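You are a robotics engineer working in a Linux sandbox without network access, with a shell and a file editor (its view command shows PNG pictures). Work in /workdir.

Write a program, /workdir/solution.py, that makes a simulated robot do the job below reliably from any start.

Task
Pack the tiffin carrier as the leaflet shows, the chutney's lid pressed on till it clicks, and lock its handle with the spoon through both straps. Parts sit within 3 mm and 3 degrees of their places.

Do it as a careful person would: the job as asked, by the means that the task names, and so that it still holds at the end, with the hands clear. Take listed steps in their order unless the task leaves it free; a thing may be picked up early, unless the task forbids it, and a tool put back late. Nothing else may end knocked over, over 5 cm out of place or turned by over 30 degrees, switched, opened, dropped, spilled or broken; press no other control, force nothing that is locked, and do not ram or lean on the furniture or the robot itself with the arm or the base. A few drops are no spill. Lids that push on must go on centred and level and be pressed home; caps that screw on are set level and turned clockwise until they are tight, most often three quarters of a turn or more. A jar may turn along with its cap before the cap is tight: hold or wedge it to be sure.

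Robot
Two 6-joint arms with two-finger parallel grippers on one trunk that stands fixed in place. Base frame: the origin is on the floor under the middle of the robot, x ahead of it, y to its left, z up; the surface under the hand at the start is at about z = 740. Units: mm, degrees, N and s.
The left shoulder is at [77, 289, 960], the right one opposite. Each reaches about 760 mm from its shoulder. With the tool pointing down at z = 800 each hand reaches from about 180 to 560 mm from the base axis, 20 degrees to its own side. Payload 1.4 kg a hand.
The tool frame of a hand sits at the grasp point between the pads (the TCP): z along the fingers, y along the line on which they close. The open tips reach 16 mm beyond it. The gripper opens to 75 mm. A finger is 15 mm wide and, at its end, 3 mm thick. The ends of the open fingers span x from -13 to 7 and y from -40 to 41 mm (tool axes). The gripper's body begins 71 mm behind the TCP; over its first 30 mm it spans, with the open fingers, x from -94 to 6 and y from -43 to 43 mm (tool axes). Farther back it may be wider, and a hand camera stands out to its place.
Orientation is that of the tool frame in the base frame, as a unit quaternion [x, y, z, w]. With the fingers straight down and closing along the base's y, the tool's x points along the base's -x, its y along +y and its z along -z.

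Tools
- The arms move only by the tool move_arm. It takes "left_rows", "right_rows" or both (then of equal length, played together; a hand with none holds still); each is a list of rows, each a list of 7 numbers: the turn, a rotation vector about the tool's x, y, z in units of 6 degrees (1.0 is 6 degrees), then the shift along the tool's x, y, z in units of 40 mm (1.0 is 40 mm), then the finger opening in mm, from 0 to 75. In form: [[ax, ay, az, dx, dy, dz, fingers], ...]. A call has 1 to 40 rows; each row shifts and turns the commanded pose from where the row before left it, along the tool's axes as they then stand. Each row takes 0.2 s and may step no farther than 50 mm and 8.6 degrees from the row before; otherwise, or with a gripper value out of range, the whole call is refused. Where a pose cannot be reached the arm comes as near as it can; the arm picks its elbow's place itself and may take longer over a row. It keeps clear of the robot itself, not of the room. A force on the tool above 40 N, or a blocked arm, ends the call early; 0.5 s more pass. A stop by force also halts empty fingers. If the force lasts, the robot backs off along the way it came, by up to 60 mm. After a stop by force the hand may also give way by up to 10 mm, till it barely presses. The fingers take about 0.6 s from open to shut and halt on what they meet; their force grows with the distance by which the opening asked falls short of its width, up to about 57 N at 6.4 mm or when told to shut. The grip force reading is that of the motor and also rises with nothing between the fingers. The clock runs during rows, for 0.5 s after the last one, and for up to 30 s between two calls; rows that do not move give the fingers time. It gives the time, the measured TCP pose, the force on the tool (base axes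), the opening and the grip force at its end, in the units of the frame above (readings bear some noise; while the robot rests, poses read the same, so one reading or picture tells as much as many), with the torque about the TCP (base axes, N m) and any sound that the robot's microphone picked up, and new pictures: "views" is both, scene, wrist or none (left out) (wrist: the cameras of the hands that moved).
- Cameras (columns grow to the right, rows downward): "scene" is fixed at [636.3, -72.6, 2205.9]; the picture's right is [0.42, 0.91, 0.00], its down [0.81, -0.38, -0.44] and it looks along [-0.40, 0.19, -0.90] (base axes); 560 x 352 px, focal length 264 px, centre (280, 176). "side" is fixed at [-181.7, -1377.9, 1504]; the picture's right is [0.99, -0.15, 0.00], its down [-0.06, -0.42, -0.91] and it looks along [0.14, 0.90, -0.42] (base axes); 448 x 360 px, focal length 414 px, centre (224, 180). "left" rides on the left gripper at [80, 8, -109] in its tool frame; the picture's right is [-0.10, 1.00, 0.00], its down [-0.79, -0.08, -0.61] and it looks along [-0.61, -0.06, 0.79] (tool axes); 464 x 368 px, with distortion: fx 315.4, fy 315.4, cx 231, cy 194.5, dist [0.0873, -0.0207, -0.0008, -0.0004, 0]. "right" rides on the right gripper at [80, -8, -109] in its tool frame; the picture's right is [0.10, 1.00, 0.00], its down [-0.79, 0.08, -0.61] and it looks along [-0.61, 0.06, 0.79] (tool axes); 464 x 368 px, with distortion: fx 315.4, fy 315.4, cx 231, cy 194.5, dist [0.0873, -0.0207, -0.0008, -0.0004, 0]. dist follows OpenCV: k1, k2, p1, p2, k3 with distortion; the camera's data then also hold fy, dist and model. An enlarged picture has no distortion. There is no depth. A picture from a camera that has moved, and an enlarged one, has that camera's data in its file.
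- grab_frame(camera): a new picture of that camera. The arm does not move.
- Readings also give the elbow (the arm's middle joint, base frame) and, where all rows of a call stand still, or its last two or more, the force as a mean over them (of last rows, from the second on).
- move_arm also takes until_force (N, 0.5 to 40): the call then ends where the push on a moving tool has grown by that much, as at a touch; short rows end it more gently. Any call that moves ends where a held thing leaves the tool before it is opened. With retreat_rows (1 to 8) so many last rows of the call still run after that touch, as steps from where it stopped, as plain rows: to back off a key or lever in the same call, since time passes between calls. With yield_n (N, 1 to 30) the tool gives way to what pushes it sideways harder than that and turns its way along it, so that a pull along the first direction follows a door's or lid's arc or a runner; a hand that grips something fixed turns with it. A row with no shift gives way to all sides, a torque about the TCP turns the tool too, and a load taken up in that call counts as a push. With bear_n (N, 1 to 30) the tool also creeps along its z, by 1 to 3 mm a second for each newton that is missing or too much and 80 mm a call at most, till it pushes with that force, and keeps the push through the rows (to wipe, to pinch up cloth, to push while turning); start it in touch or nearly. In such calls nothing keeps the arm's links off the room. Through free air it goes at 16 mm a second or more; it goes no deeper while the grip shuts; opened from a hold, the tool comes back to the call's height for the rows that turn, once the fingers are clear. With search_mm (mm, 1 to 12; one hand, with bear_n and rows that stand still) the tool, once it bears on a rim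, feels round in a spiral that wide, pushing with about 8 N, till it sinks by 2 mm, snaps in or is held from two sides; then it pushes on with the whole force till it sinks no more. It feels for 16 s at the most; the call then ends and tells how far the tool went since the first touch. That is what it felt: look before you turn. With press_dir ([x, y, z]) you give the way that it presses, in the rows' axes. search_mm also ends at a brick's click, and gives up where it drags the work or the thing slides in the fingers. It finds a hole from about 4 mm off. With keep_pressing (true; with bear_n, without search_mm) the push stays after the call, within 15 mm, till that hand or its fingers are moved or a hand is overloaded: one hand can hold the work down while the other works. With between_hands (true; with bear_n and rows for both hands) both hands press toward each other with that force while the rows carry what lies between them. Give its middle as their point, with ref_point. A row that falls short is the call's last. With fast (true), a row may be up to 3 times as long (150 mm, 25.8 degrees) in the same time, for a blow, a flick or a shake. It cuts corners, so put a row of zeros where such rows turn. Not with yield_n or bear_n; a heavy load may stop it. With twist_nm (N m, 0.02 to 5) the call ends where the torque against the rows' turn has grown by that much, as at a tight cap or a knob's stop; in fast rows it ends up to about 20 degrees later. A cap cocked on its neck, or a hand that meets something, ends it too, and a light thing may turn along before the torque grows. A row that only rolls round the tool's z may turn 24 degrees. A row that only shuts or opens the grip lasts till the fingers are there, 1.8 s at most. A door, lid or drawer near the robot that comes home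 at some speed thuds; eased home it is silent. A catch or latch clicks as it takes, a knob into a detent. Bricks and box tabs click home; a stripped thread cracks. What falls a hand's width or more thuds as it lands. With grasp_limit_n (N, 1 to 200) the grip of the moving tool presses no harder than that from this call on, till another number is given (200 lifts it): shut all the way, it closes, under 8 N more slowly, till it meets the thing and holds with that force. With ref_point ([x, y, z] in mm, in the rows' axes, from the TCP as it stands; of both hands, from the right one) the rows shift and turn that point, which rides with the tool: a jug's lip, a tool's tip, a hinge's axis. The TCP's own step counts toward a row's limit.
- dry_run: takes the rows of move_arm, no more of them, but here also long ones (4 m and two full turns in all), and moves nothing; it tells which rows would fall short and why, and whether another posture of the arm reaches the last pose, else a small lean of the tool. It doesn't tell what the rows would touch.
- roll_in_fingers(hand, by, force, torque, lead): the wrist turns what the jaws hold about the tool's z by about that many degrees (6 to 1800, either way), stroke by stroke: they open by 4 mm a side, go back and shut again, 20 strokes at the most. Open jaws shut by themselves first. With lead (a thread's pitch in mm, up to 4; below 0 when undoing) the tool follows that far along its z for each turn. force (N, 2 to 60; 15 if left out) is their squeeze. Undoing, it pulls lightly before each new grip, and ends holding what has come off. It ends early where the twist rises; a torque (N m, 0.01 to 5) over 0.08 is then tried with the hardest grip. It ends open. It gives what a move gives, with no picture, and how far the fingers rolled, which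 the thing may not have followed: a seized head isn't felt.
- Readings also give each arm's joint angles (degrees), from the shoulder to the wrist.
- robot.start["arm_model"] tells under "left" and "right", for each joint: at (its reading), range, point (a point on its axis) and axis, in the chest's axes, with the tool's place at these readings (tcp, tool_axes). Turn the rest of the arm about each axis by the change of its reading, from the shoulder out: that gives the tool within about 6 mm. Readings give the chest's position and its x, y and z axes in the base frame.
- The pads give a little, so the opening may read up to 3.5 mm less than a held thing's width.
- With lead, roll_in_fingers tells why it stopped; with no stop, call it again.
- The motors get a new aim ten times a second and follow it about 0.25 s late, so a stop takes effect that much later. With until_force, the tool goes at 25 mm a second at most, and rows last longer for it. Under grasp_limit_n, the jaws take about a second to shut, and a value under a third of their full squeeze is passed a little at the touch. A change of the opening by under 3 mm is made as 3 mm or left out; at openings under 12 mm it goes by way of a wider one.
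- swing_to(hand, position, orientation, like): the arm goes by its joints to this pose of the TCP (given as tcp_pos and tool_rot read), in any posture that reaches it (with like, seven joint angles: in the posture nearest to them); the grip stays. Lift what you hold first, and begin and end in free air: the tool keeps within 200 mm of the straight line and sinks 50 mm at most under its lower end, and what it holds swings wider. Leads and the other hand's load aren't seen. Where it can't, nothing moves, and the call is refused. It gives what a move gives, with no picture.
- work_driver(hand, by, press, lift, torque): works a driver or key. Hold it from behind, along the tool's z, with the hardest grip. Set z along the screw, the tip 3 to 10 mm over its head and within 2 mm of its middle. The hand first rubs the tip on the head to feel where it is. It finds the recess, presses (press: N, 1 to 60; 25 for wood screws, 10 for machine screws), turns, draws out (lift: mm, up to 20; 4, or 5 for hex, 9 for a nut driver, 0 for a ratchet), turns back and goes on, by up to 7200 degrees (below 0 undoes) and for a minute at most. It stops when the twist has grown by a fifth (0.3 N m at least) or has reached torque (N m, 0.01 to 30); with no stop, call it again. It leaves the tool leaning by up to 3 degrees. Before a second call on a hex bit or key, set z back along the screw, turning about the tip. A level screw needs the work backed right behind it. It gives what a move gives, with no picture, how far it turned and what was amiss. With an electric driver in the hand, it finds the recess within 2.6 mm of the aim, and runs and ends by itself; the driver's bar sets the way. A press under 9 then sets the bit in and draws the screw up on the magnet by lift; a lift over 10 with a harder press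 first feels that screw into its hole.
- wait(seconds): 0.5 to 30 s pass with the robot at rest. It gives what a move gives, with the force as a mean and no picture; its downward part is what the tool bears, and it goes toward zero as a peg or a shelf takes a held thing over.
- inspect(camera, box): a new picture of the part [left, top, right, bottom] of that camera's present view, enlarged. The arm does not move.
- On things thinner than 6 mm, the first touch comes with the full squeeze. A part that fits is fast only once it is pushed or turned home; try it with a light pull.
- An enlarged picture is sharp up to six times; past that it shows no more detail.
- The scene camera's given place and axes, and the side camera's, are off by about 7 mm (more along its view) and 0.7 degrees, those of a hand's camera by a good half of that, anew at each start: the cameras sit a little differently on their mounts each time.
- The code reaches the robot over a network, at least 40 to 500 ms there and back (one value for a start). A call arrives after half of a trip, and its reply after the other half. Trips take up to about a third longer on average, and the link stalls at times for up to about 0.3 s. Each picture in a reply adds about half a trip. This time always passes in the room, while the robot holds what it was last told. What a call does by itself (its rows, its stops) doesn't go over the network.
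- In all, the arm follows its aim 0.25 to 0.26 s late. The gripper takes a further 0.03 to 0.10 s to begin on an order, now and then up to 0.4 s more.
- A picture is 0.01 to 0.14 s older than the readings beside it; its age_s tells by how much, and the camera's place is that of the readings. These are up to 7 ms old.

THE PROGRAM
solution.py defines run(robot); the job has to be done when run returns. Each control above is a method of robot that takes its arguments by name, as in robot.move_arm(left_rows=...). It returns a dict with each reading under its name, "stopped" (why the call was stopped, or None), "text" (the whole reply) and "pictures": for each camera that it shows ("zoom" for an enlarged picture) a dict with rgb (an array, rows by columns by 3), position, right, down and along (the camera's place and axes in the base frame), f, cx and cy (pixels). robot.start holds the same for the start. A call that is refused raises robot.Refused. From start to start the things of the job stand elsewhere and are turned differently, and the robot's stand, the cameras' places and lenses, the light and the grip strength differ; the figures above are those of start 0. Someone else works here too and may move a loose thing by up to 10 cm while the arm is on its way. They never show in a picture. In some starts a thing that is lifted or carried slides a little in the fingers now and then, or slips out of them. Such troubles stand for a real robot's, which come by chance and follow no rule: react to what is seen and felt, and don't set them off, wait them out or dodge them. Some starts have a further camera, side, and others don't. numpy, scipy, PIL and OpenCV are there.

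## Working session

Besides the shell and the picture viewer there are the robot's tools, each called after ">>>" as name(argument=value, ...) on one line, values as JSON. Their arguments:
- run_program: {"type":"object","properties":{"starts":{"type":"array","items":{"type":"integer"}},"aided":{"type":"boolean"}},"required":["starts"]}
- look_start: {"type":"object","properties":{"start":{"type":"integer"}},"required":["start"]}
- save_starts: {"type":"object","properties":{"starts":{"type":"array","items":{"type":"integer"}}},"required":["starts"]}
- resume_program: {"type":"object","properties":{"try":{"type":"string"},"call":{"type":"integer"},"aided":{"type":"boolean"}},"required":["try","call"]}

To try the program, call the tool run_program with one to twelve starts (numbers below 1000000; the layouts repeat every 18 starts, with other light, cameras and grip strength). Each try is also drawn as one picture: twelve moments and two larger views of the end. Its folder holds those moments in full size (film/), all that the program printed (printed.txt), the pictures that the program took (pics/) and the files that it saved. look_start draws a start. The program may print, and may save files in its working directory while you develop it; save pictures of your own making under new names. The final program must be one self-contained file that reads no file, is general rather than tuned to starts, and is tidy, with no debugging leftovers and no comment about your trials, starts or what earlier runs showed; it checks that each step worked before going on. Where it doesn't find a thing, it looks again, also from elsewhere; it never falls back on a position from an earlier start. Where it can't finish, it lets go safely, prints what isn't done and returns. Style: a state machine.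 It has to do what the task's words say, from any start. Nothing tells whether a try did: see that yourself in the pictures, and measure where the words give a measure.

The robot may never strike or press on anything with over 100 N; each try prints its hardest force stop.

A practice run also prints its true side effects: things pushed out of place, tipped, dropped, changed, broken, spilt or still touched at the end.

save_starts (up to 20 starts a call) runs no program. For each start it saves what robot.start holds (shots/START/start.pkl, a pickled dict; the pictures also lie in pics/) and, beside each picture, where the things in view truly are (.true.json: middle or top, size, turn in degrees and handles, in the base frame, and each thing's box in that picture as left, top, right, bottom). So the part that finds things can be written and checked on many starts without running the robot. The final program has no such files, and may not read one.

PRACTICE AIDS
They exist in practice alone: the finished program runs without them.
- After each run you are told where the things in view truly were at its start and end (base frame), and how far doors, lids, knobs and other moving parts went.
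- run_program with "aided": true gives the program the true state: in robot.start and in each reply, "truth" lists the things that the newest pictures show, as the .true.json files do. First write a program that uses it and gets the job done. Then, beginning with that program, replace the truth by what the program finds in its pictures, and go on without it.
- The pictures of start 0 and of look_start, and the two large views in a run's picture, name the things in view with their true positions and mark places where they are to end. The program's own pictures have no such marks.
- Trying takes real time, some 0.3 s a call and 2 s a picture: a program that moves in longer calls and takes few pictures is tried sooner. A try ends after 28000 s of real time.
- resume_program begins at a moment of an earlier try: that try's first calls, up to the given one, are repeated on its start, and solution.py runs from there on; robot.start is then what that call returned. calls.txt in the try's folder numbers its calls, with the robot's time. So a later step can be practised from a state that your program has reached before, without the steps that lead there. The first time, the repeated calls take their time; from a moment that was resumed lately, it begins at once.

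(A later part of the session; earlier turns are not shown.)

```bash
cd /workdir; cat src/a_geometry.py src/b_shapes.py src/bb_parts.py src/d_view.py
```

```text
"""Packs a tiffin carrier as its leaflet shows and locks the handle with the spoon."""
import itertools
from collections import Counter
from contextlib import contextmanager, suppress
from functools import cached_property, reduce
from typing import NamedTuple

import cv2
import numpy as np
from scipy import ndimage
from scipy.spatial.transform import Rotation


class Setback(Exception):
    """A step did not work out and has to be taken up afresh."""


# ----------------------------------------------------------------------------------------------
# Geometry (mm and degrees; poses are 4 x 4 matrices, and most functions also take stacks of them)
# ----------------------------------------------------------------------------------------------

EX, EY, EZ = np.eye(3)
FINGERS_DOWN = np.diag([-1.0, 1.0, -1.0])
TABLE_Z = 740.0


def length(v):
    return np.sqrt(np.einsum("...i,...i", v, v))


def unit(v):
    return v / np.maximum(length(v), 1e-12)[..., None]


def wrap(angle, period=360):
    return (angle + period / 2) % period - period / 2


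def skew(v):
    m = np.zeros(v.shape + (3,))
    m[..., 0, 1], m[..., 0, 2], m[..., 1, 2] = -v[..., 2], v[..., 1], -v[..., 0]
    return m - np.swapaxes(m, -1, -2)


def turn(axis, angle):
    """Rotation matrix about a unit axis."""
    k, a = skew(np.asarray(axis, float)), np.radians(angle)[..., None, None]
    return np.eye(3) + np.sin(a) * k + (1 - np.cos(a)) * (k @ k)


def from_rotvec(v):
    v = np.asarray(v, float)
    return turn(unit(v), length(v))


def to_rotvec(rot):
    return Rotation.from_matrix(rot).as_rotvec(degrees=True)


def pose(rot=np.eye(3), at=(0, 0, 0)):
    at = np.asarray(at, float)
    m = np.zeros(np.broadcast_shapes(rot.shape[:-2], at.shape[:-1]) + (4, 4))
    m[..., :3, :3], m[..., :3, 3], m[..., 3, 3] = rot, at, 1
    return m


def shift(x=0.0, y=0.0, z=0.0):
    return pose(at=(x, y, z))


def inverse(m):
    rot = np.swapaxes(m[..., :3, :3], -1, -2)
    return pose(rot, -(rot @ m[..., :3, 3:])[..., 0])


def transform(m, points):
    points = np.asarray(points, float)
    if points.ndim == 1:
        return m[..., :3, :3] @ points + m[..., :3, 3]
    return points @ np.swapaxes(m[..., :3, :3], -1, -2) + m[..., None, :3, 3]


def nudged(m, twist):
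    """The pose shifted by twist[:3] and turned by twist[3:] about its own origin."""
    return pose(from_rotvec(twist[..., 3:]) @ m[:3, :3], m[:3, 3] + twist[..., :3])


def twist_between(a, b):
    rot = b[..., :3, :3] @ np.swapaxes(a[..., :3, :3], -1, -2)
    return np.concatenate([b[..., :3, 3] - a[..., :3, 3], to_rotvec(rot)], -1)


def heading_of(v):
    return np.degrees(np.arctan2(v[..., 1], v[..., 0]))


def tilt_of(m):
    return np.degrees(np.arccos(np.clip(m[..., 2, 2], -1, 1)))


def upright(at, yaw=0.0):
    return pose(turn(EZ, yaw), at)


def turned_like(at, other):
    """The pose turned about its own z axis to where it is nearest to another."""
    rot = at[:3, :3].T @ other[:3, :3]
    return at @ upright(np.zeros(3), np.degrees(np.arctan2(rot[1, 0] - rot[0, 1], rot[0, 0] + rot[1, 1])))


def hand_rotation(heading, pitch=0.0, roll=0.0):
    """A hand whose camera faces the heading, its fingers leaning that way by the pitch."""
    return turn(EZ, heading) @ turn(EX, roll) @ turn(-EY, pitch) @ FINGERS_DOWN


def thinned(points, most):
    return points[::len(points) // most + 1]


def grid(*axes):
    return np.stack(np.meshgrid(*axes, indexing="ij"), -1).reshape(-1, len(axes)).astype(float)


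# ----------------------------------------------------------------------------------------------
# Shapes: solids for clearances and outlines for finding things. Origins are under their middles.
# ----------------------------------------------------------------------------------------------

def around(count):
    angles = np.linspace(0, 2 * np.pi, count, endpoint=False)
    return np.c_[np.cos(angles), np.sin(angles), np.zeros(count)]


def along(a, b, spacing):
    count = max(1, round(length(np.subtract(b, a)) / spacing))
    return np.linspace(a, b, 2 * count + 1)[1::2]


def beyond(*excess):
    """Signed distance from a solid, given how far a point lies outside it along each of its axes."""
    return np.sqrt(sum(np.maximum(e, 0) ** 2 for e in excess)) + np.minimum(reduce(np.maximum, excess), 0)


class Shape:
    """rings: (inner radius, outer radius, foot, top); boxes: (corner, corner); rods: (end, end,
    radius); balls, a little flat below and above: (middle, radii). Sharp edges are circles:
    (radius, height) and lines: corners."""

    def __init__(self, name, rings=(), boxes=(), rods=(), balls=(), circles=(), lines=(), spacing=4, soft=False):
        self.name, self.rings, self.soft = name, rings, soft
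        self.boxes = [np.sort(np.array(box, float), axis=0) for box in boxes]
        self.rods = [(np.array(a, float), np.array(b, float), radius) for a, b, radius in rods]
        self.balls = [np.array(ball, float) for ball in balls]
        self.edges = []
        for radius, z in circles:
            spokes = around(int(32 + radius))
            self.edges.append((radius * spokes + z * EZ, np.cross(EZ, spokes)))
        for a, b in (pair for line in lines for pair in itertools.pairwise(np.array(line, float))):
            self.edges.append((along(a, b, spacing * np.clip(length(b - a) / 40, 0.4, 2)), unit(b - a)))
        skin = [outer * around(int(8 + outer)) + z * EZ for _, outer, foot, top in rings
                for z in np.linspace(top, foot, 1 + int((top - foot + 12) / 18))]
        skin += [(inner or outer / 2) * around(int(8 + 2.5 * inner)) + top * EZ for inner, outer, _, top in rings]
        skin += [grid(*(np.linspace(a, b, 2 + int((b - a) / 9)) for a, b in box.T)) for box in self.boxes]
        skin += [along(a, b, 8) + radius * way for a, b, radius in self.rods for way in (EY, -EY, EZ)]
        globe = np.vstack([np.cos(a) * around(int(1 + 27 * np.cos(a))) + np.sin(a) * EZ
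                           for a in np.radians([-90, -40, 0, 18, 36, 54, 72])])
        self.skin = np.vstack(skin + [middle + radii * globe for middle, radii in self.balls])
        self.middle = (self.skin.min(0) + self.skin.max(0)) / 2
        self.size, self.top = length(self.skin - self.middle).max(), self.skin[:, 2].max()
        self.radius = length(self.skin[:, :2]).max()

    def distance(self, points):
        """Signed distance of points from the solid."""
        x, y, z = np.moveaxis(points, -1, 0)
        r, gaps = np.hypot(x, y), []
        for inner, outer, foot, top in self.rings:
            gaps.append(beyond(np.maximum((inner or -outer) - r, r - outer), np.maximum(foot - z, z - top)))
        for box in self.boxes:
            gaps.append(beyond(*(np.maximum(a - v, v - b) for v, (a, b) in zip((x, y, z), box.T))))
        for a, b, radius in self.rods:
            way = unit(b - a)
            s = (points - a) @ way
            gaps.append(beyond(length(points - a - s[..., None] * way) - radius, np.maximum(-s, s - length(b - a))))
        for middle, radii in self.balls:
            scaled = (points - middle) / radii + 1e-9
            level = length(scaled)
            gaps.append(level * (level - 1) / length(scaled / radii))
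        return np.min(gaps, axis=0)

    def outline(self, eye):
        """Points on the edges and silhouettes as seen from the eye, with their tangents."""
        parts = list(self.edges)
        for a, b, radius in self.rods:
            side = radius * unit(np.cross(b - a, eye - a))
            parts += [(along(a, b, 4) + way * side, unit(b - a)) for way in (1, -1)]
        for middle, radii in self.balls:
            toward = (eye - middle) / radii
            far, first = length(toward), unit(np.cross(toward, [1, 0.01, 0]))
            spokes = around(64)[:, :2] @ [first, np.cross(toward / far, first)]
            rim = toward / far**2 + np.sqrt(1 - far**-2) * spokes
            tangents, flat = np.cross(toward, spokes), middle[2] / radii[2]
            cut = np.abs(rim[:, 2]) > flat
            rim[cut] = np.c_[np.sqrt(1 - flat**2) * unit(rim[cut, :2]), flat * np.sign(rim[cut, 2])]
            tangents[cut] = np.cross(EZ, rim[cut])
            parts.append((middle + radii * rim, unit(radii * tangents)))
        return np.vstack([p for p, _ in parts]), np.vstack([t + 0 * p for p, t in parts])


def both_ends(items):
    """Corners or ends of items at +x, and their mirror images at -x."""
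    return [[np.multiply(p, [way, 1, 1]) if np.ndim(p) else p for p in item] for way in (1, -1) for item in items]


class Thing:
    """A shape at a pose."""

    def __init__(self, shape, at):
        self.shape, self.pose = shape, at

    @property
    def middle(self):
        return transform(self.pose, self.shape.middle)

    @property
    def skin(self):
        return transform(self.pose, self.shape.skin)

    def distance(self, points):
        return self.shape.distance((points - self.pose[:3, 3]) @ self.pose[:3, :3])


def gap_to(things, points, most):
    """Distance of each point from the nearest of the things, up to a most."""
    gaps = np.full(points.shape[:-1], float(most))
    squares = np.einsum("...i,...i", points, points)
    for thing in things:
        middle = thing.middle
        near = squares - 2 * points @ middle + middle @ middle < (thing.shape.size + most) ** 2
        if near.any():
            gaps[near] = np.minimum(gaps[near], thing.distance(points[near]))
    return gaps


def in_sight(things, points, eye):
    """Which points the eye sees past the things."""
    ways, ends = unit(eye - points), length(eye - points)
    gone, clear = np.full(ends.shape, 0.6), np.ones(ends.shape, bool)
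    for count in range(36):
        going = clear & (gone < ends)
        gaps = gap_to(things, (points + gone[..., None] * ways)[going], 40)
        clear[going] = gaps > -0.12
        gone[going] += np.maximum(gaps + 0.3, 0.6 + 0.03 * count)
    return clear


def rectangle(x0, x1, half_width, z):
    return [(x0, -half_width, z), (x1, -half_width, z), (x1, half_width, z), (x0, half_width, z), (x0, -half_width, z)]


def strap_face(x):
    side = [(x, 11, 8), (x, 11, 140), (x, 11, 161.3), (x, 6, 168)]
    hole = [(x, -6.2, 150), (x, -6.2, 158), (x, 6.2, 158), (x, 6.2, 150), (x, -6.2, 150)]
    return [side + [(x, -y, z) for x, y, z in side[::-1]], hole]


FRAME = Shape("frame", rings=[(0, 65, 0, 3), (58, 61, 2, 7)],
              boxes=both_ends([[(62.2, -11, 0), (64.8, 11, 150)], [(62.2, -11, 150), (64.8, -6.2, 161.3)],
                               [(62.2, 6.2, 150), (64.8, 11, 161.3)], [(62.2, -8, 158), (64.8, 8, 165)],
                               [(62.2, -6, 165), (64.8, 6, 168)]]),
              circles=[(65, 3)], lines=both_ends(strap_face(62.2) + strap_face(64.8)))
FRAME_FOOT = Shape("frame's foot", rings=FRAME.rings, circles=[(65, 3), (61, 7), (58, 7)])
STRAP_EDGES = Shape("straps", rings=FRAME.rings, lines=both_ends(strap_face(63.5)), spacing=6)
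TIN = Shape("tin", rings=[(0, 56.2, 0, 5), (57.2, 60, 5.6, 46.8)], circles=[(59.4, 47), (57.8, 47), (60, 5.6)])
LID = Shape("lid", rings=[(0, 56.2, 0, 5), (57.2, 60, 5.6, 16.8)], circles=[(59.4, 17), (57.8, 17), (60, 5.6)])
CUP = Shape("chutney cup", rings=[(0, 19, 0, 2.2), (0, 22, 2.2, 25), (20.8, 22, 25, 27.6)],
            circles=[(22, 27.6), (20.8, 27.6), (22, 2.2)])
CAP = Shape("chutney lid", rings=[(0, 23.3, 0, 11.4), (23, 24, 0, 10.6), (24, 24.8, 0, 2)],
            circles=[(24, 10.8), (24.8, 0.2)])
PADDU = Shape("paddu", balls=[[(0, 0, 13), (19.75, 19.75, 14.5)]], soft=True)
IDLI = Shape("idli", balls=[[(0, 0, 10), (22.9, 22.9, 11.2)]], soft=True)
LADDU = Shape("laddu", balls=[[(0, 0, 15), (16.7, 16.7, 16.7)]], soft=True)
HANDLE = Shape("handle",
               boxes=[[(-60.2, -17, 0), (60.2, 17, 3)]] + both_ends([
                   [(66.8, -17, 0), (74.5, 17, 3)], [(60.2, 12.4, 0), (66.8, 17, 3)], [(60.2, -17, 0), (66.8, -12.4, 3)]]),
               rods=[[(-38, 0, 38), (38, 0, 38), 9]] + both_ends([[(40, y, 3), (40, y, 22), 2] for y in (-11.5, 11.5)]),
               lines=[rectangle(-74.5, 74.5, 17, 3)] + both_ends([rectangle(60.2, 66.8, 12.4, 3)]))
# The spoon's origin is the point of its shaft that ends up over the middle of the carrier.
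SPOON = Shape("spoon", boxes=[[(-84, -4, 0), (81, 4, 3)], [(-90.3, -1, 0.5), (-84, 1, 2.5)],
                              [(84, -8, -1), (117, 8, 2.9)], [(91, -12, -4), (110, 12, 2.9)]],
              lines=[[(81, -4, 3), (-84, -4, 3), (-90.3, -1, 2.5), (-90.3, 1, 2.5), (-84, 4, 3), (81, 4, 3)],
                     [(-84, -4, 0), (81, -4, 0)], [(-84, 4, 0), (81, 4, 0)],
                     around(24)[1:] * [-20.3, 14, 0] + [100.5, 0, 3]])
REST = Shape("spoon rest", boxes=[[(-49, -18, 0), (49, 18, 4)]] + both_ends([[(49, -20, 0), (59, 20, 15)]]),
             lines=both_ends([rectangle(49, 59, 20, 15)]) + [[(-49, y, 4), (49, y, 4)] for y in (-18, 18)])

STAND_X, STAND_Z = 152, 872
STAND = Thing(Shape("robot's stand", boxes=[[(-90, -450, 812), (STAND_X, 450, STAND_Z)]],
                    rods=[[(-70, 0, STAND_Z), (-70, 0, 1500), 45]]), np.eye(4))
WRIST = (-44, 0, -171)
PALM = Shape("palm and camera", boxes=[[(-94, -43, -63), (8, 43, -101)], [(-44, -18, -112), (80, 18, -135)]],
             rods=[[(-44, 0, -100), (-44, 0, -200), 33], [(87, -28, -119), (87, 28, -119), 23]])
# Sections of a finger: z, x of its back and front, y of its pad and outside from the pad's end.
FINGER = np.array([[16, -6, 6.3, 0, 2], [0, -20, 6.5, 0, 5], [-9, -28, 6.8, 0, 6.5], [-20, -38, 7.2, 0.6, 11],
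                   [-30, -47, 7.6, 1.2, 15.5], [-40, -59, 8, 1.8, 20], [-48, -76, 8.4, 2.4, 23.5],
                   [-53, -94, 8.6, 2.7, 26], [-70, -94, 9, 3, 26]])


def finger_corners(opening):
    """Corners by finger, section and corner."""
    z, back, front, pad, outside = FINGER.T
    corners = np.stack([np.c_[x, y + opening / 2, z] for x, y in
                        [(back, pad), (front, pad), (front, outside), (back, outside)]], 1)
    return np.array([corners, corners * [1, -1, 1]])


class Hand:
    """The shape of a hand in its tool frame."""
    middle, size = np.array([8.0, 0, -92]), 165

    def __init__(self, opening):
        self.opening = opening

    def distance(self, points):
        x, y, z = np.moveaxis(points, -1, 0)
        back, front, pad, outside = (np.interp(-z, -FINGER[:, 0], column) for column in FINGER.T[1:])
        y = np.abs(y) - self.opening / 2
        fingers = beyond(np.maximum(0.75 * (back - x), x - front), np.maximum(pad - y, 0.95 * (y - outside)),
                         np.maximum(z - FINGER[0, 0], FINGER[-1, 0] - z))
        return np.minimum(fingers, PALM.distance(points))


def hand_points(opening):
    """A coarse cloud of points on the hand."""
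    return np.vstack([grid([-94, -43, 8], [-43, 0, 43], [-63, -101, -150]), grid([-80, -10], [-35, 35], [-200]),
                      grid([70, 104], [-28, 28], [-102, -136]), finger_corners(opening)[:, [0, 2, 4, 7, 8]].reshape(-1, 3)])


# ----------------------------------------------------------------------------------------------
# Pictures
# ----------------------------------------------------------------------------------------------

def camera_pose(picture):
    axes = np.array([picture["right"], picture["down"], picture["along"]]).T
    return pose(Rotation.from_matrix(axes).as_matrix(), picture["position"])


class View:
    """A picture from a hand camera with the state of the arm that took it."""

    def __init__(self, arm, picture):
        self.arm, self.rgb = arm, np.ascontiguousarray(picture["rgb"], np.uint8)
        self.focal = picture["f"]
        self.centre = np.array([picture["cx"], picture["cy"]]) - 0.5
        self.lens = np.array(picture.get("dist", np.zeros(5)), float)
        self.q = arm.chain.backward(camera_pose(picture) @ inverse(arm.read_mount))
        self.play, self.width, self.screening = arm.play.copy(), arm.width, [STAND]
        self.place()

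    def place(self, slack=0.0):
        self.hand = self.arm.pose_at(self.q, self.play + slack)
        self.pose = self.hand @ self.arm.mount

    @cached_property
    def free(self):
        return past_hand(self, int(2 + self.focal / 130)).astype(np.float32)

    @cached_property
    def smooth(self):
        return cv2.GaussianBlur(self.rgb.astype(np.float32), (0, 0), 0.7)

    @cached_property
    def grain(self):
        """The edge strength that noise alone gives."""
        strips = cv2.blur(self.smooth, (1, 7))
        return max(0.8, np.percentile(length(strips[:, 2:] - strips[:, :-2]), 35))

    def tints(self, pixels):
        """Logarithms of red over green, blue over green, and green, all relative to the table's."""
        red, green, blue = np.moveaxis(np.log((sample(self.smooth, pixels) + 1) / self.arm.table_colour), -1, 0)
        return np.stack([red - green, blue - green, green], -1)

    def project(self, points):
        """Pixels of points; far outside the picture for those behind or beside the camera."""
        local = transform(inverse(self.pose), points)
        flat = np.clip(local[..., :2] / np.maximum(local[..., 2:], 1e-3), -1.25, 1.25)
        x, y = flat[..., 0], flat[..., 1]
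        k1, k2, p1, p2, _ = self.lens
        r2 = x * x + y * y
        grow = 1 + k1 * r2 + k2 * r2 * r2 + 2 * p1 * y + 2 * p2 * x
        return self.focal * np.stack([x * grow + p2 * r2, y * grow + p1 * r2], -1) + self.centre

    def flatten(self, pixels):
        """Undistorted picture coordinates, as seen at unit depth."""
        flat = (np.reshape(pixels, (-1, 1, 2)) - self.centre) / self.focal
        return cv2.undistortPoints(flat, np.eye(3), self.lens)[:, 0]

    def rays(self, pixels):
        flat = self.flatten(pixels)
        return unit(np.c_[flat, np.ones(len(flat))]) @ self.pose[:3, :3].T

    def on_level(self, pixels, z):
        rays, eye = self.rays(pixels), self.pose[:3, 3]
        return eye + rays * ((z - eye[2]) / np.minimum(rays[:, 2:], -1e-3))

    def shows(self, pixels, border=2):
        size = np.array(self.rgb.shape[1::-1])
        return np.all((pixels >= border) & (pixels <= size - 1 - border), axis=-1) & (sample(self.free, pixels) > 0.99)


def sample(image, pixels):
    """Bilinear samples of an image at an array of pixels."""
    flat = pixels.reshape(-1, 2).astype(np.float32)
    padded = np.resize(flat, (len(flat) // 1024 + 1, 1024, 2))
    values = cv2.remap(image, padded, None, cv2.INTER_LINEAR, borderMode=cv2.BORDER_REPLICATE)
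    return values.reshape((-1,) + image.shape[2:])[:len(flat)].reshape(pixels.shape[:-1] + image.shape[2:])


def nearest_point(eyes, rays):
    """The point nearest to some rays, and how well they fix it."""
    across = np.eye(3) - rays[:, :, None] * rays[:, None, :]
    total = across.sum(0) + 1e-9 * np.eye(3)
    return np.linalg.solve(total, np.einsum("nij,nj->i", across, eyes)), np.linalg.eigvalsh(total)[0]
```

```bash
cd /workdir; cat src/c_arm.py src/e_fit.py
```

```text
# ----------------------------------------------------------------------------------------------
# Arms
# ----------------------------------------------------------------------------------------------

JOINTS = [0, 1, 3, 4, 5, 6]                                  # the third reading is no real joint
FRICTION_LAG = np.array([0.3, 0.5, 0.4, 0.35, 0.33, 0.33])   # degrees that a joint trails its aim
GEAR_PLAY = np.array([0.16, 0.03, 0.015, 0.02, 0.05, 0.04])  # degrees that a link trails its motor
DROOP = np.array([0, 0, 0, 0.09, 0.06, 0.01])                # degrees of play that weight takes up
FLEX = np.array([0, 0.04, 0.055, 0.25, 0.66, 0.48])          # degrees per N m behind the motor
MOST_BASE_ERROR = 8.0                                        # degrees that it amounts to in a joint
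STIFFNESS = np.array([1.4, 1.4, 1.4, 0.175, 0.175, 0.175])   # N m per degree of the motors' springs
MOST_STRAIN = np.array([0.4, 0.6, 0.6, 0.5, 0.5, 0.5])       # degrees that it adds to get its way in touch
JOINT_JITTER = 0.13                                          # scatter of one small move, degrees
LINK_MASSES = (1.47, 0.98, 0.47, 0.4, 0.65)


class Chain:
    """Kinematics of one arm: base swivel, three parallel hinges, wrist swivel and roll."""

    def __init__(self, model, chest):
        self.zero = np.array(model["at"])[JOINTS]
        self.limits = np.array(model["range"])[JOINTS]
        self.points = np.array(model["point"])[JOINTS] + chest
        self.axes = unit(np.array(model["axis"])[JOINTS])
        rot = Rotation.from_matrix(np.transpose(model["tool_axes"])).as_matrix()
        self.tool = pose(rot, np.array(model["tcp"]) + chest)
        square = np.array([0.0, 0, 90, 90, 90, 0])
        self.tool, self.points, self.axes = self.frames(square)
        self.zero = square

    def frames(self, q):
        """Tool pose, and a point and the axis of each joint."""
        m, points, axes = np.broadcast_to(np.eye(4), q.shape[:-1] + (4, 4)), [], []
        for i, (point, axis) in enumerate(zip(self.points, self.axes)):
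            points.append(transform(m, point))
            axes.append(m[..., :3, :3] @ axis)
            rot = turn(axis, q[..., i] - self.zero[i])
            m = m @ pose(rot, point - rot @ point)
        return m @ self.tool, np.stack(points, -2), np.stack(axes, -2)

    def forward(self, q):
        return self.frames(q)[0]

    def jacobian(self, q, point):
        """Shift of a point on the hand, and the hand's turn, per degree of each joint."""
        _, points, axes = self.frames(q)
        return np.swapaxes(np.concatenate([np.radians(np.cross(axes, point - points)), axes], -1), -1, -2)

    def backward(self, tool):
        """Joint angles with the elbow up; nan where the arm is too short."""
        base, shoulder, elbow, hinge, swivel, roll = self.points
        centre = np.array([roll[0], roll[1], swivel[2]])
        wrist = transform(tool, transform(inverse(self.tool), centre))
        azimuth = heading_of(wrist - base)
        rot = turn(EZ, -azimuth) @ tool[..., :3, :3] @ self.tool[:3, :3].T
        lean = np.arctan2(rot[..., 0, 2], rot[..., 2, 2])
        side = -np.degrees(np.arcsin(np.clip(rot[..., 1, 2], -1, 1)))
        spin = np.degrees(np.arctan2(rot[..., 1, 0], rot[..., 1, 1]))
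        drop = hinge[2] - centre[2]
        out = length((wrist - base)[..., :2]) + drop * np.sin(lean) - (shoulder[0] - base[0])
        up = wrist[..., 2] + drop * np.cos(lean) - shoulder[2]
        upper, fore, span = length(elbow - shoulder), length(hinge - elbow), np.hypot(out, up)
        with np.errstate(invalid="ignore"):
            lift = np.arctan2(out, up) - np.arccos((upper**2 + span**2 - fore**2) / (2 * upper * span))
            bend = np.arccos((span**2 - upper**2 - fore**2) / (2 * upper * fore))
        bend = bend - np.arctan2(*(hinge - elbow)[[0, 2]])
        angles = [azimuth * np.sign(self.axes[0, 2]), np.degrees(lift), np.degrees(bend),
                  np.degrees(lean - lift - bend), side * np.sign(self.axes[4, 0]),
                  spin * np.sign(self.axes[5, 2])]
        return self.zero + np.stack(angles, -1)

    def margin(self, q):
        """Degrees left to the nearest joint limit or to a nearly straight elbow."""
        room = np.minimum(q - self.limits[:, 0], self.limits[:, 1] - q).min(-1)
        return np.nan_to_num(np.minimum(room, (q[..., 2] - 32) / 2), nan=-99)

    def weight_torques(self, q):
        tool, points, axes = self.frames(q)
        middles = (points[..., 1:3, :] + points[..., 2:4, :]) / 2
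        hand = transform(tool, [-35, 0, -100])
        centres = [middles[..., 0, :], middles[..., 1, :], points[..., 4, :], points[..., 5, :], hand]
        torques = np.zeros(q.shape)
        for link, (mass, centre) in enumerate(zip(LINK_MASSES, centres), 2):
            lever = np.cross(axes, centre[..., None, :] - points)[..., 2] / 1000
            torques[..., :link] -= 9.81 * mass * lever[..., :link]
        return torques


class Arm:
    """One arm. Its poses are true ones: the calibration is applied to the motors' readings."""

    def __init__(self, robot, side):
        self.robot, self.side = robot, side
        self.sign = 1 if side == "left" else -1
        model = robot.start["arm_model"][side]
        self.chain = Chain(model, np.round(robot.start["chest position"]))
        self.q = np.array(model["at"])[JOINTS]
        self.read_mount = inverse(self.chain.forward(self.q)) @ camera_pose(robot.start["pictures"][side])
        self.mount = self.read_mount.copy()
        self.offsets, self.base_error, self.flex = np.zeros(6), np.zeros(6), FLEX.copy()
        self.play, self.levelling = np.zeros(6), np.eye(4)
        self.aim, self.lag = self.q.copy(), FRICTION_LAG.copy()
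        self.doubt = np.tile(np.diag([0.3, 0.08]) ** 2, (6, 1, 1))
        self.opening, self.way_back = 75.0, []
        self.learned, self.learning_bound = np.zeros(6), np.inf
        self.held, self.grasp = None, None
        self.read(robot.start)
        self.first_view = View(self, robot.start["pictures"][side])

    # Readings

    def read(self, reply):
        """Takes in a reply; the rounded joint angles are sharpened with the tool's pose."""
        q = np.array(reply[self.side + "_joint angles"])[JOINTS]
        rot = Rotation.from_quat(reply[self.side + "_tool_rot"]).as_matrix()
        tool = pose(rot, reply[self.side + "_tcp_pos"])
        weights = np.array([0.3, 0.3, 0.3, 0.6, 0.6, 0.6])
        jac = self.chain.jacobian(q, tool[:3, 3]) * weights[:, None]
        miss = twist_between(self.chain.forward(q), tool) * weights
        q = q + np.linalg.solve(jac.T @ jac + np.eye(6), jac.T @ miss)
        self.play = np.clip(self.play - (q - self.q), -GEAR_PLAY, GEAR_PLAY)
        self.q = q
        self.width = reply[self.side + "_gripper_width"]
        self.force = np.array(reply[self.side + "_force"])
        self.reply = reply

    def link_angles(self, q, play=0.0):
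        """The true angles behind the motors' readings."""
        torques = self.chain.weight_torques(q)
        base = np.linalg.solve(self.chain.jacobian(q, self.chain.points[0]), self.base_error)
        base /= np.maximum(1, np.abs(base).max(-1, keepdims=True) / MOST_BASE_ERROR)
        return q + self.offsets + base + self.flex * torques + DROOP * np.tanh(torques / 0.02) + play

    def pose_at(self, q, play=0.0):
        return self.levelling @ self.chain.forward(self.link_angles(q, play))

    @property
    def pose(self):
        return self.pose_at(self.q, self.play)

    def joints_for(self, tool, rounds=5):
        links = self.chain.backward(inverse(self.levelling) @ tool)
        q = links - self.offsets
        for _ in range(rounds):
            q = q + links - self.link_angles(q)
        return q

    # Motion

    def send(self, aims, **options):
        """Plays joint aims as rows of move_arm."""
        tools = self.chain.forward(np.vstack([self.aim, aims]))
        steps = inverse(tools[:-1]) @ tools[1:]
        rows = np.c_[to_rotvec(steps[:, :3, :3]) / 6, steps[:, :3, 3] / 40,
                     np.full(len(steps), self.opening)]
        for first in range(0, len(rows), 40):
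            chunk = {self.side + "_rows": rows[first:first + 40].tolist()}
            leaning = "leant on" in self.reply["text"]
            self.read(self.robot.move_arm(**chunk, **options))
            self.aim = aims[first:first + 40][-1].copy()
            if self.reply["stopped"] or "out of reach" in self.reply["text"]:
                self.aim = self.q.copy()
                self.doubt[:, 0, 0] += 0.5**2
                raise Setback("the %s arm was stopped: %s" % (self.side, self.reply["stopped"] or "out of reach"))
            if "leant on" in self.reply["text"] and not leaning:
                raise Setback("the %s arm touches something" % self.side)

    def follow(self, path):
        """Moves through joint angles, aiming ahead of each moving joint by its friction lag."""
        start = self.q
        moves = np.diff(np.vstack([start, path]), axis=0)
        ways = np.sign(moves) * (np.abs(moves).sum(0) > 0.03)
        aims = np.clip(path + ways * self.lag, *(self.chain.limits + [1, -1]).T)
        aims = in_rows(self.chain, np.vstack([self.aim, aims]))
        self.send(np.vstack([aims, aims[-1] + 0.003, aims[-1]]))
        self.learn_friction(path[-1], ways[-1], self.q - start)
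        trail = -GEAR_PLAY * ways[-1]
        self.play = np.where(np.abs(moves[-1]) > 2 * GEAR_PLAY, trail, self.play)

    def learn_friction(self, goal, ways, moved):
        """Kalman update, joint by joint, of where the motor pulls to and how far it lags."""
        self.doubt[:, 0, 0] += 0.03**2 + min(0.3, 0.01 * np.abs(moved).max()) ** 2
        self.doubt[:, 1, 1] += 0.01**2
        learned = self.learned.copy()
        for j in np.flatnonzero(ways):
            surprise = self.q[j] - (self.aim[j] - ways[j] * self.lag[j])
            if abs(moved[j]) < 0.04:
                surprise -= 0.08 * ways[j]
            h = np.array([1, -ways[j]])
            gain = self.doubt[j] @ h / (h @ self.doubt[j] @ h + JOINT_JITTER**2)
            self.doubt[j] -= np.outer(gain, h @ self.doubt[j])
            learned[j] += gain[0] * surprise
            if abs(surprise) < 0.5:
                self.lag[j] = np.clip(self.lag[j] + gain[1] * surprise, 0.15, 0.8)
        learned = np.clip(learned, -self.learning_bound, self.learning_bound)
        self.aim, self.learned = self.aim + learned - self.learned, learned

    @contextmanager
    def yielding(self):
        """Within this, the arm does not strain against what it touches, so that chamfers can guide it."""
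        self.learned, self.learning_bound = np.zeros(6), MOST_STRAIN
        try:
            yield
        finally:
            self.learning_bound = np.inf

    def correction(self, goal, point, turn_weight):
        """The joint step toward a goal that moves only those joints which are worth their jitter."""
        ref = pose(at=point)
        now = self.pose @ ref
        weights = np.r_[1, 1, 1, np.full(3, turn_weight)]
        miss = twist_between(now, goal @ ref) * weights
        links = self.link_angles(self.q)
        gearing = (self.link_angles(self.q + np.eye(6)) - links).T
        jac = self.chain.jacobian(links, now[:3, 3]) @ gearing * weights[:, None]
        best, step = np.inf, np.zeros(6)
        for used in map(np.array, itertools.product([False, True], repeat=6)):
            if used.any():
                part = np.linalg.lstsq(jac[:, used], miss, rcond=None)[0]
                cost = np.sum((miss - jac[:, used] @ part) ** 2) + np.sum((JOINT_JITTER * jac[:, used]) ** 2)
                if cost < best:
                    best, step = cost, np.zeros(6)
                    step[used] = part
        return step + np.where(step != 0, self.play + GEAR_PLAY * np.sign(step), 0)

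    def settle(self, goal, within=0.7, point=(0, 0, 0), turn_weight=1.5, tries=14):
        """Brings a point of the hand to its goal by small corrections; returns what is left."""
        ref = pose(at=point)
        for attempt in range(tries + 1):
            miss = twist_between(self.pose @ ref, goal @ ref)
            left = max(length(miss[:3]), 0.6 * turn_weight * length(miss[3:]))
            if left < within * (1 + 0.04 * attempt) or attempt == tries:
                return left
            self.follow((self.q + self.correction(goal, point, turn_weight))[None])

    def glide(self, goal, step=15.0):
        """Moves the hand along a straight line."""
        start = self.pose
        twist = twist_between(start, goal)
        count = int(max(length(twist[:3]) / step, length(twist[3:]) / 4)) + 1
        path = self.joints_for(nudged(start, np.linspace(0, 1, count + 1)[1:, None] * twist))
        if self.chain.margin(path).min() < -4:
            raise Setback("the %s arm cannot reach there" % self.side)
        travel = path[-1] - self.q - self.play
        still = np.abs(path - self.q - self.play).max(0) < 0.12
        self.follow(np.where(still, self.q, path + GEAR_PLAY * np.sign(travel)))

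    def creep(self, goal, stride, within, point=(0, 0, 0)):
        """Moves a point of the hand along a straight line, correcting it after each stride."""
        start = self.pose
        twist = twist_between(start, goal)
        for share in np.linspace(0, 1, int(length(twist[:3]) / stride) + 2)[1:]:
            self.glide(nudged(start, share * twist), step=6)
            left = self.settle(nudged(start, share * twist), within, point)
        return left

    def swing(self, *postures, step=5.0):
        """Moves along straight lines in joint space."""
        self.follow(joint_path([self.q, *postures], step)[1:])

    def bear(self, rest, point, force):
        """From joint angles at which a point of the hand touches something, winds up the joints'
        springs so that the point pushes with a force."""
        jac = self.chain.jacobian(self.link_angles(rest), transform(self.pose_at(rest), point))
        aim = rest + np.degrees(jac[:3]).T @ force / 1000 / STIFFNESS
        self.send(in_rows(self.chain, np.linspace(self.aim, aim, 6)[[0, 1, 2, 3, 4, 5, 5, 5]]))

    def fingers(self, opening, force=200):
        self.opening = float(np.clip(opening, 0, 75))
        for _ in range(3):
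            with suppress(Setback):
                self.send(np.tile(self.aim, (5, 1)), grasp_limit_n=force)
                break
        self.doubt[:, 0, 0] += 0.15**2

    # Camera

    def look(self):
        return View(self, self.robot.grab_frame(camera=self.side)["pictures"][self.side])

    def look_at(self, points):
        """An enlarged picture of some points, with at most four pixels to the millimetre."""
        first, size = self.first_view, np.array(self.first_view.rgb.shape[1::-1])
        local = transform(inverse(self.pose @ self.mount), points)
        pixels = np.clip(first.project(transform(first.pose, local)), 0, size)
        share = max(((np.ptp(pixels, axis=0) + 44) / size).max(), first.focal / (4 * length(local).mean()))
        half = size * np.clip(share, 0.18, 1) / 2
        middle = np.clip((pixels.min(0) + pixels.max(0)) / 2, half, size - half)
        box = np.rint([*(middle - half), *(middle + half)]).astype(int).tolist()
        return View(self, self.robot.inspect(camera=self.side, box=box)["pictures"]["zoom"])


def joint_path(postures, step):
    parts = [np.asarray(postures[0], float)[None]]
    for a, b in itertools.pairwise(np.asarray(postures, float)):
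        parts.append(np.linspace(a, b, int(np.abs(b - a).max() / step) + 2)[1:])
    return np.vstack(parts)


def in_rows(chain, aims):
    """Subdivides joint aims so that no step is too long for a row. The first aim is left out."""
    tools = chain.forward(aims)
    steps = inverse(tools[:-1]) @ tools[1:]
    counts = np.maximum(length(steps[:, :3, 3]) / 42, length(to_rotvec(steps[:, :3, :3])) / 7.5)
    return np.vstack([np.linspace(a, b, int(n) + 2)[1:] for a, b, n in zip(aims, aims[1:], counts)])


def past_hand(view, margin):
    """Mask of the pixels that the camera's own hand does not cover."""
    mask = np.ones(view.rgb.shape[:2], np.uint8)
    solids = [finger[i:i + 2] for finger in finger_corners(view.width) for i in range(len(FINGER) - 1)]
    for corners in solids + [grid([-94, 9], [-64, 64], [-63, -90])]:
        pixels = view.project(transform(view.hand, corners.reshape(-1, 3)))
        cv2.fillConvexPoly(mask, cv2.convexHull(np.int32(pixels)), 0)
    return cv2.erode(mask, np.ones((2 * margin + 1,) * 2, np.uint8)) > 0


# ----------------------------------------------------------------------------------------------
# Fitting outlines to pictures
# ----------------------------------------------------------------------------------------------

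class EdgeProfiles:
    """Edge strength across each visible point of a thing's outline, in some views.

    The unknowns are the thing's shift and turn in some axes and its size, in units of their spread."""

    def __init__(self, shape, at, views, spread, axes, others, reach):
        rows, self.outline = [], []
        for view in views:
            eye = view.pose[:3, 3]
            points, tangents = shape.outline(transform(inverse(at), eye))
            points, tangents = transform(at, points), tangents @ at[:3, :3].T
            pixels = view.project(points)
            seen = view.shows(pixels, 4)
            seen[seen] = in_sight([Thing(shape, at), *others, *view.screening], points[seen], eye)
            self.outline.append(len(points))
            points, tangents, pixels = points[seen], tangents[seen], pixels[seen]
            ways = unit(view.project(points + 0.1 * tangents) - pixels)
            normals = ways[:, ::-1] * [1, -1]
            by_shift = np.stack([np.sum((view.project(points + 0.1 * e) - pixels) * normals, 1) * 10
                                 for e in np.eye(3)], 1)
            by_turn = np.radians(np.cross(points - axes[:3, 3], by_shift))
            motion = np.c_[by_shift @ axes[:3, :3], by_turn @ axes[:3, :3]] * spread
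            growth = np.sum((points - transform(at, shape.middle)) * by_shift, 1) * (0.005 if shape.soft else 0.001)
            rows.append((view, pixels, ways, normals, np.c_[motion, growth]))
        self.motion = np.vstack([row[-1] for row in rows])
        self.half = int(np.clip(reach * length(self.motion).max(initial=0), 0, 110)) + 8
        across, beside = np.arange(-self.half - 1, self.half + 2), np.arange(-3, 4, 1.5)
        strengths = []
        for view, pixels, ways, normals, _ in rows:
            spots = pixels[:, None] + normals[:, None] * across[:, None]
            colours = np.mean([sample(view.smooth, spots + s * ways[:, None]) for s in beside], axis=0)
            usable = view.shows(spots)
            strengths.append(length(colours[:, 2:] - colours[:, :-2]) * usable[:, 1:-1] / view.grain)
        slope = np.vstack(strengths)
        before, after = np.roll(slope, 1, 1), np.roll(slope, -1, 1)
        self.peaks = np.where((slope > before) & (slope >= after), slope**2 / (slope**2 + 25), 0)
        self.peaks *= (slope > 2.2) * (0.6 + 0.4 * slope / (slope + 15))
        bend = np.minimum(before + after - 2 * slope, -1e-6)
        self.offsets = across[1:-1] + np.clip((before - after) / (2 * bend), -0.5, 0.5)

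    def search(self, rng):
        """The unknowns that bring most points near edges, by narrowing down random guesses."""
        guesses, blur = rng.uniform(-2, 2, (2500, 7)), np.inf
        starts = np.arange(len(self.peaks)) * self.peaks.shape[1] + self.half
        for _ in range(9):
            moves = guesses @ self.motion.T
            blur = np.clip(0.16 * np.median(moves.std(0)), 0.8, blur)
            field = ndimage.gaussian_filter1d(ndimage.maximum_filter1d(self.peaks, 2 * int(blur) + 1), blur)
            scores = field.ravel()[starts + np.clip(np.rint(moves), -self.half, self.half).astype(int)].mean(1)
            best = guesses[np.argsort(-scores * (1 - 0.004 * np.sum(guesses**2, 1)))[:40]]
            parents, first, second = best[rng.integers(0, 40, (3, 700))]
            guesses = np.r_[best, parents + 0.45 * (first - second)]
        return best[0]

    def nearest(self, values, tolerance):
        """For each point its miss of the best edge close by, and that edge's worth."""
        misses = self.offsets - (self.motion @ values)[:, None]
        worth = self.peaks * np.exp(-0.5 * (misses / tolerance) ** 2)
        index = np.arange(len(worth)), worth.argmax(1)
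        return misses[index], worth[index]

    def refine(self, values, prior, tolerances):
        for tolerance in tolerances:
            misses, worth = self.nearest(values, tolerance)
            weighted = self.motion.T * worth * min(1, 60 / len(worth))
            self.normal = weighted @ self.motion + np.eye(7)
            values = values + np.linalg.solve(self.normal, weighted @ misses + prior - values)
        return values


class Fit:
    """A shape's pose in some views, sought within twice the spread (mm and degrees) of a guess.

    support is the share of its visible outline that lies on edges, and doubt is the pose's spread."""

    def __init__(self, shape, guess, views, spread, others=(), axes=None):
        spread = np.maximum(spread, 1e-3)
        axes = pose(at=transform(guess, shape.middle)) if axes is None else axes
        self.pose, self.support, self.doubt, self.seen = guess, 0.0, spread, 0.0
        total, rng = np.zeros(7), np.random.default_rng(0)
        for reach in (3, 0, 0):
            edges = EdgeProfiles(shape, self.pose, views, spread, axes, others, reach)
            self.seen = len(edges.peaks) / np.mean(edges.outline)
            if len(edges.peaks) < 12:
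                self.support = 0.0
                return
            values = edges.refine(edges.search(rng) if reach else np.zeros(7), -total, (2, 2, 1.5, 1.5, 1.2, 1.2))
            total[:6] += values[:6]
            twist = values[:6] * spread
            self.pose = axes @ nudged(np.eye(4), twist) @ inverse(axes) @ self.pose
            axes = axes @ shift(*twist[:3])
            self.support = np.mean(edges.nearest(values, 1.2)[1] > 0.12)
            self.doubt = spread * np.sqrt(np.diag(np.linalg.inv(edges.normal)))[:6]
```

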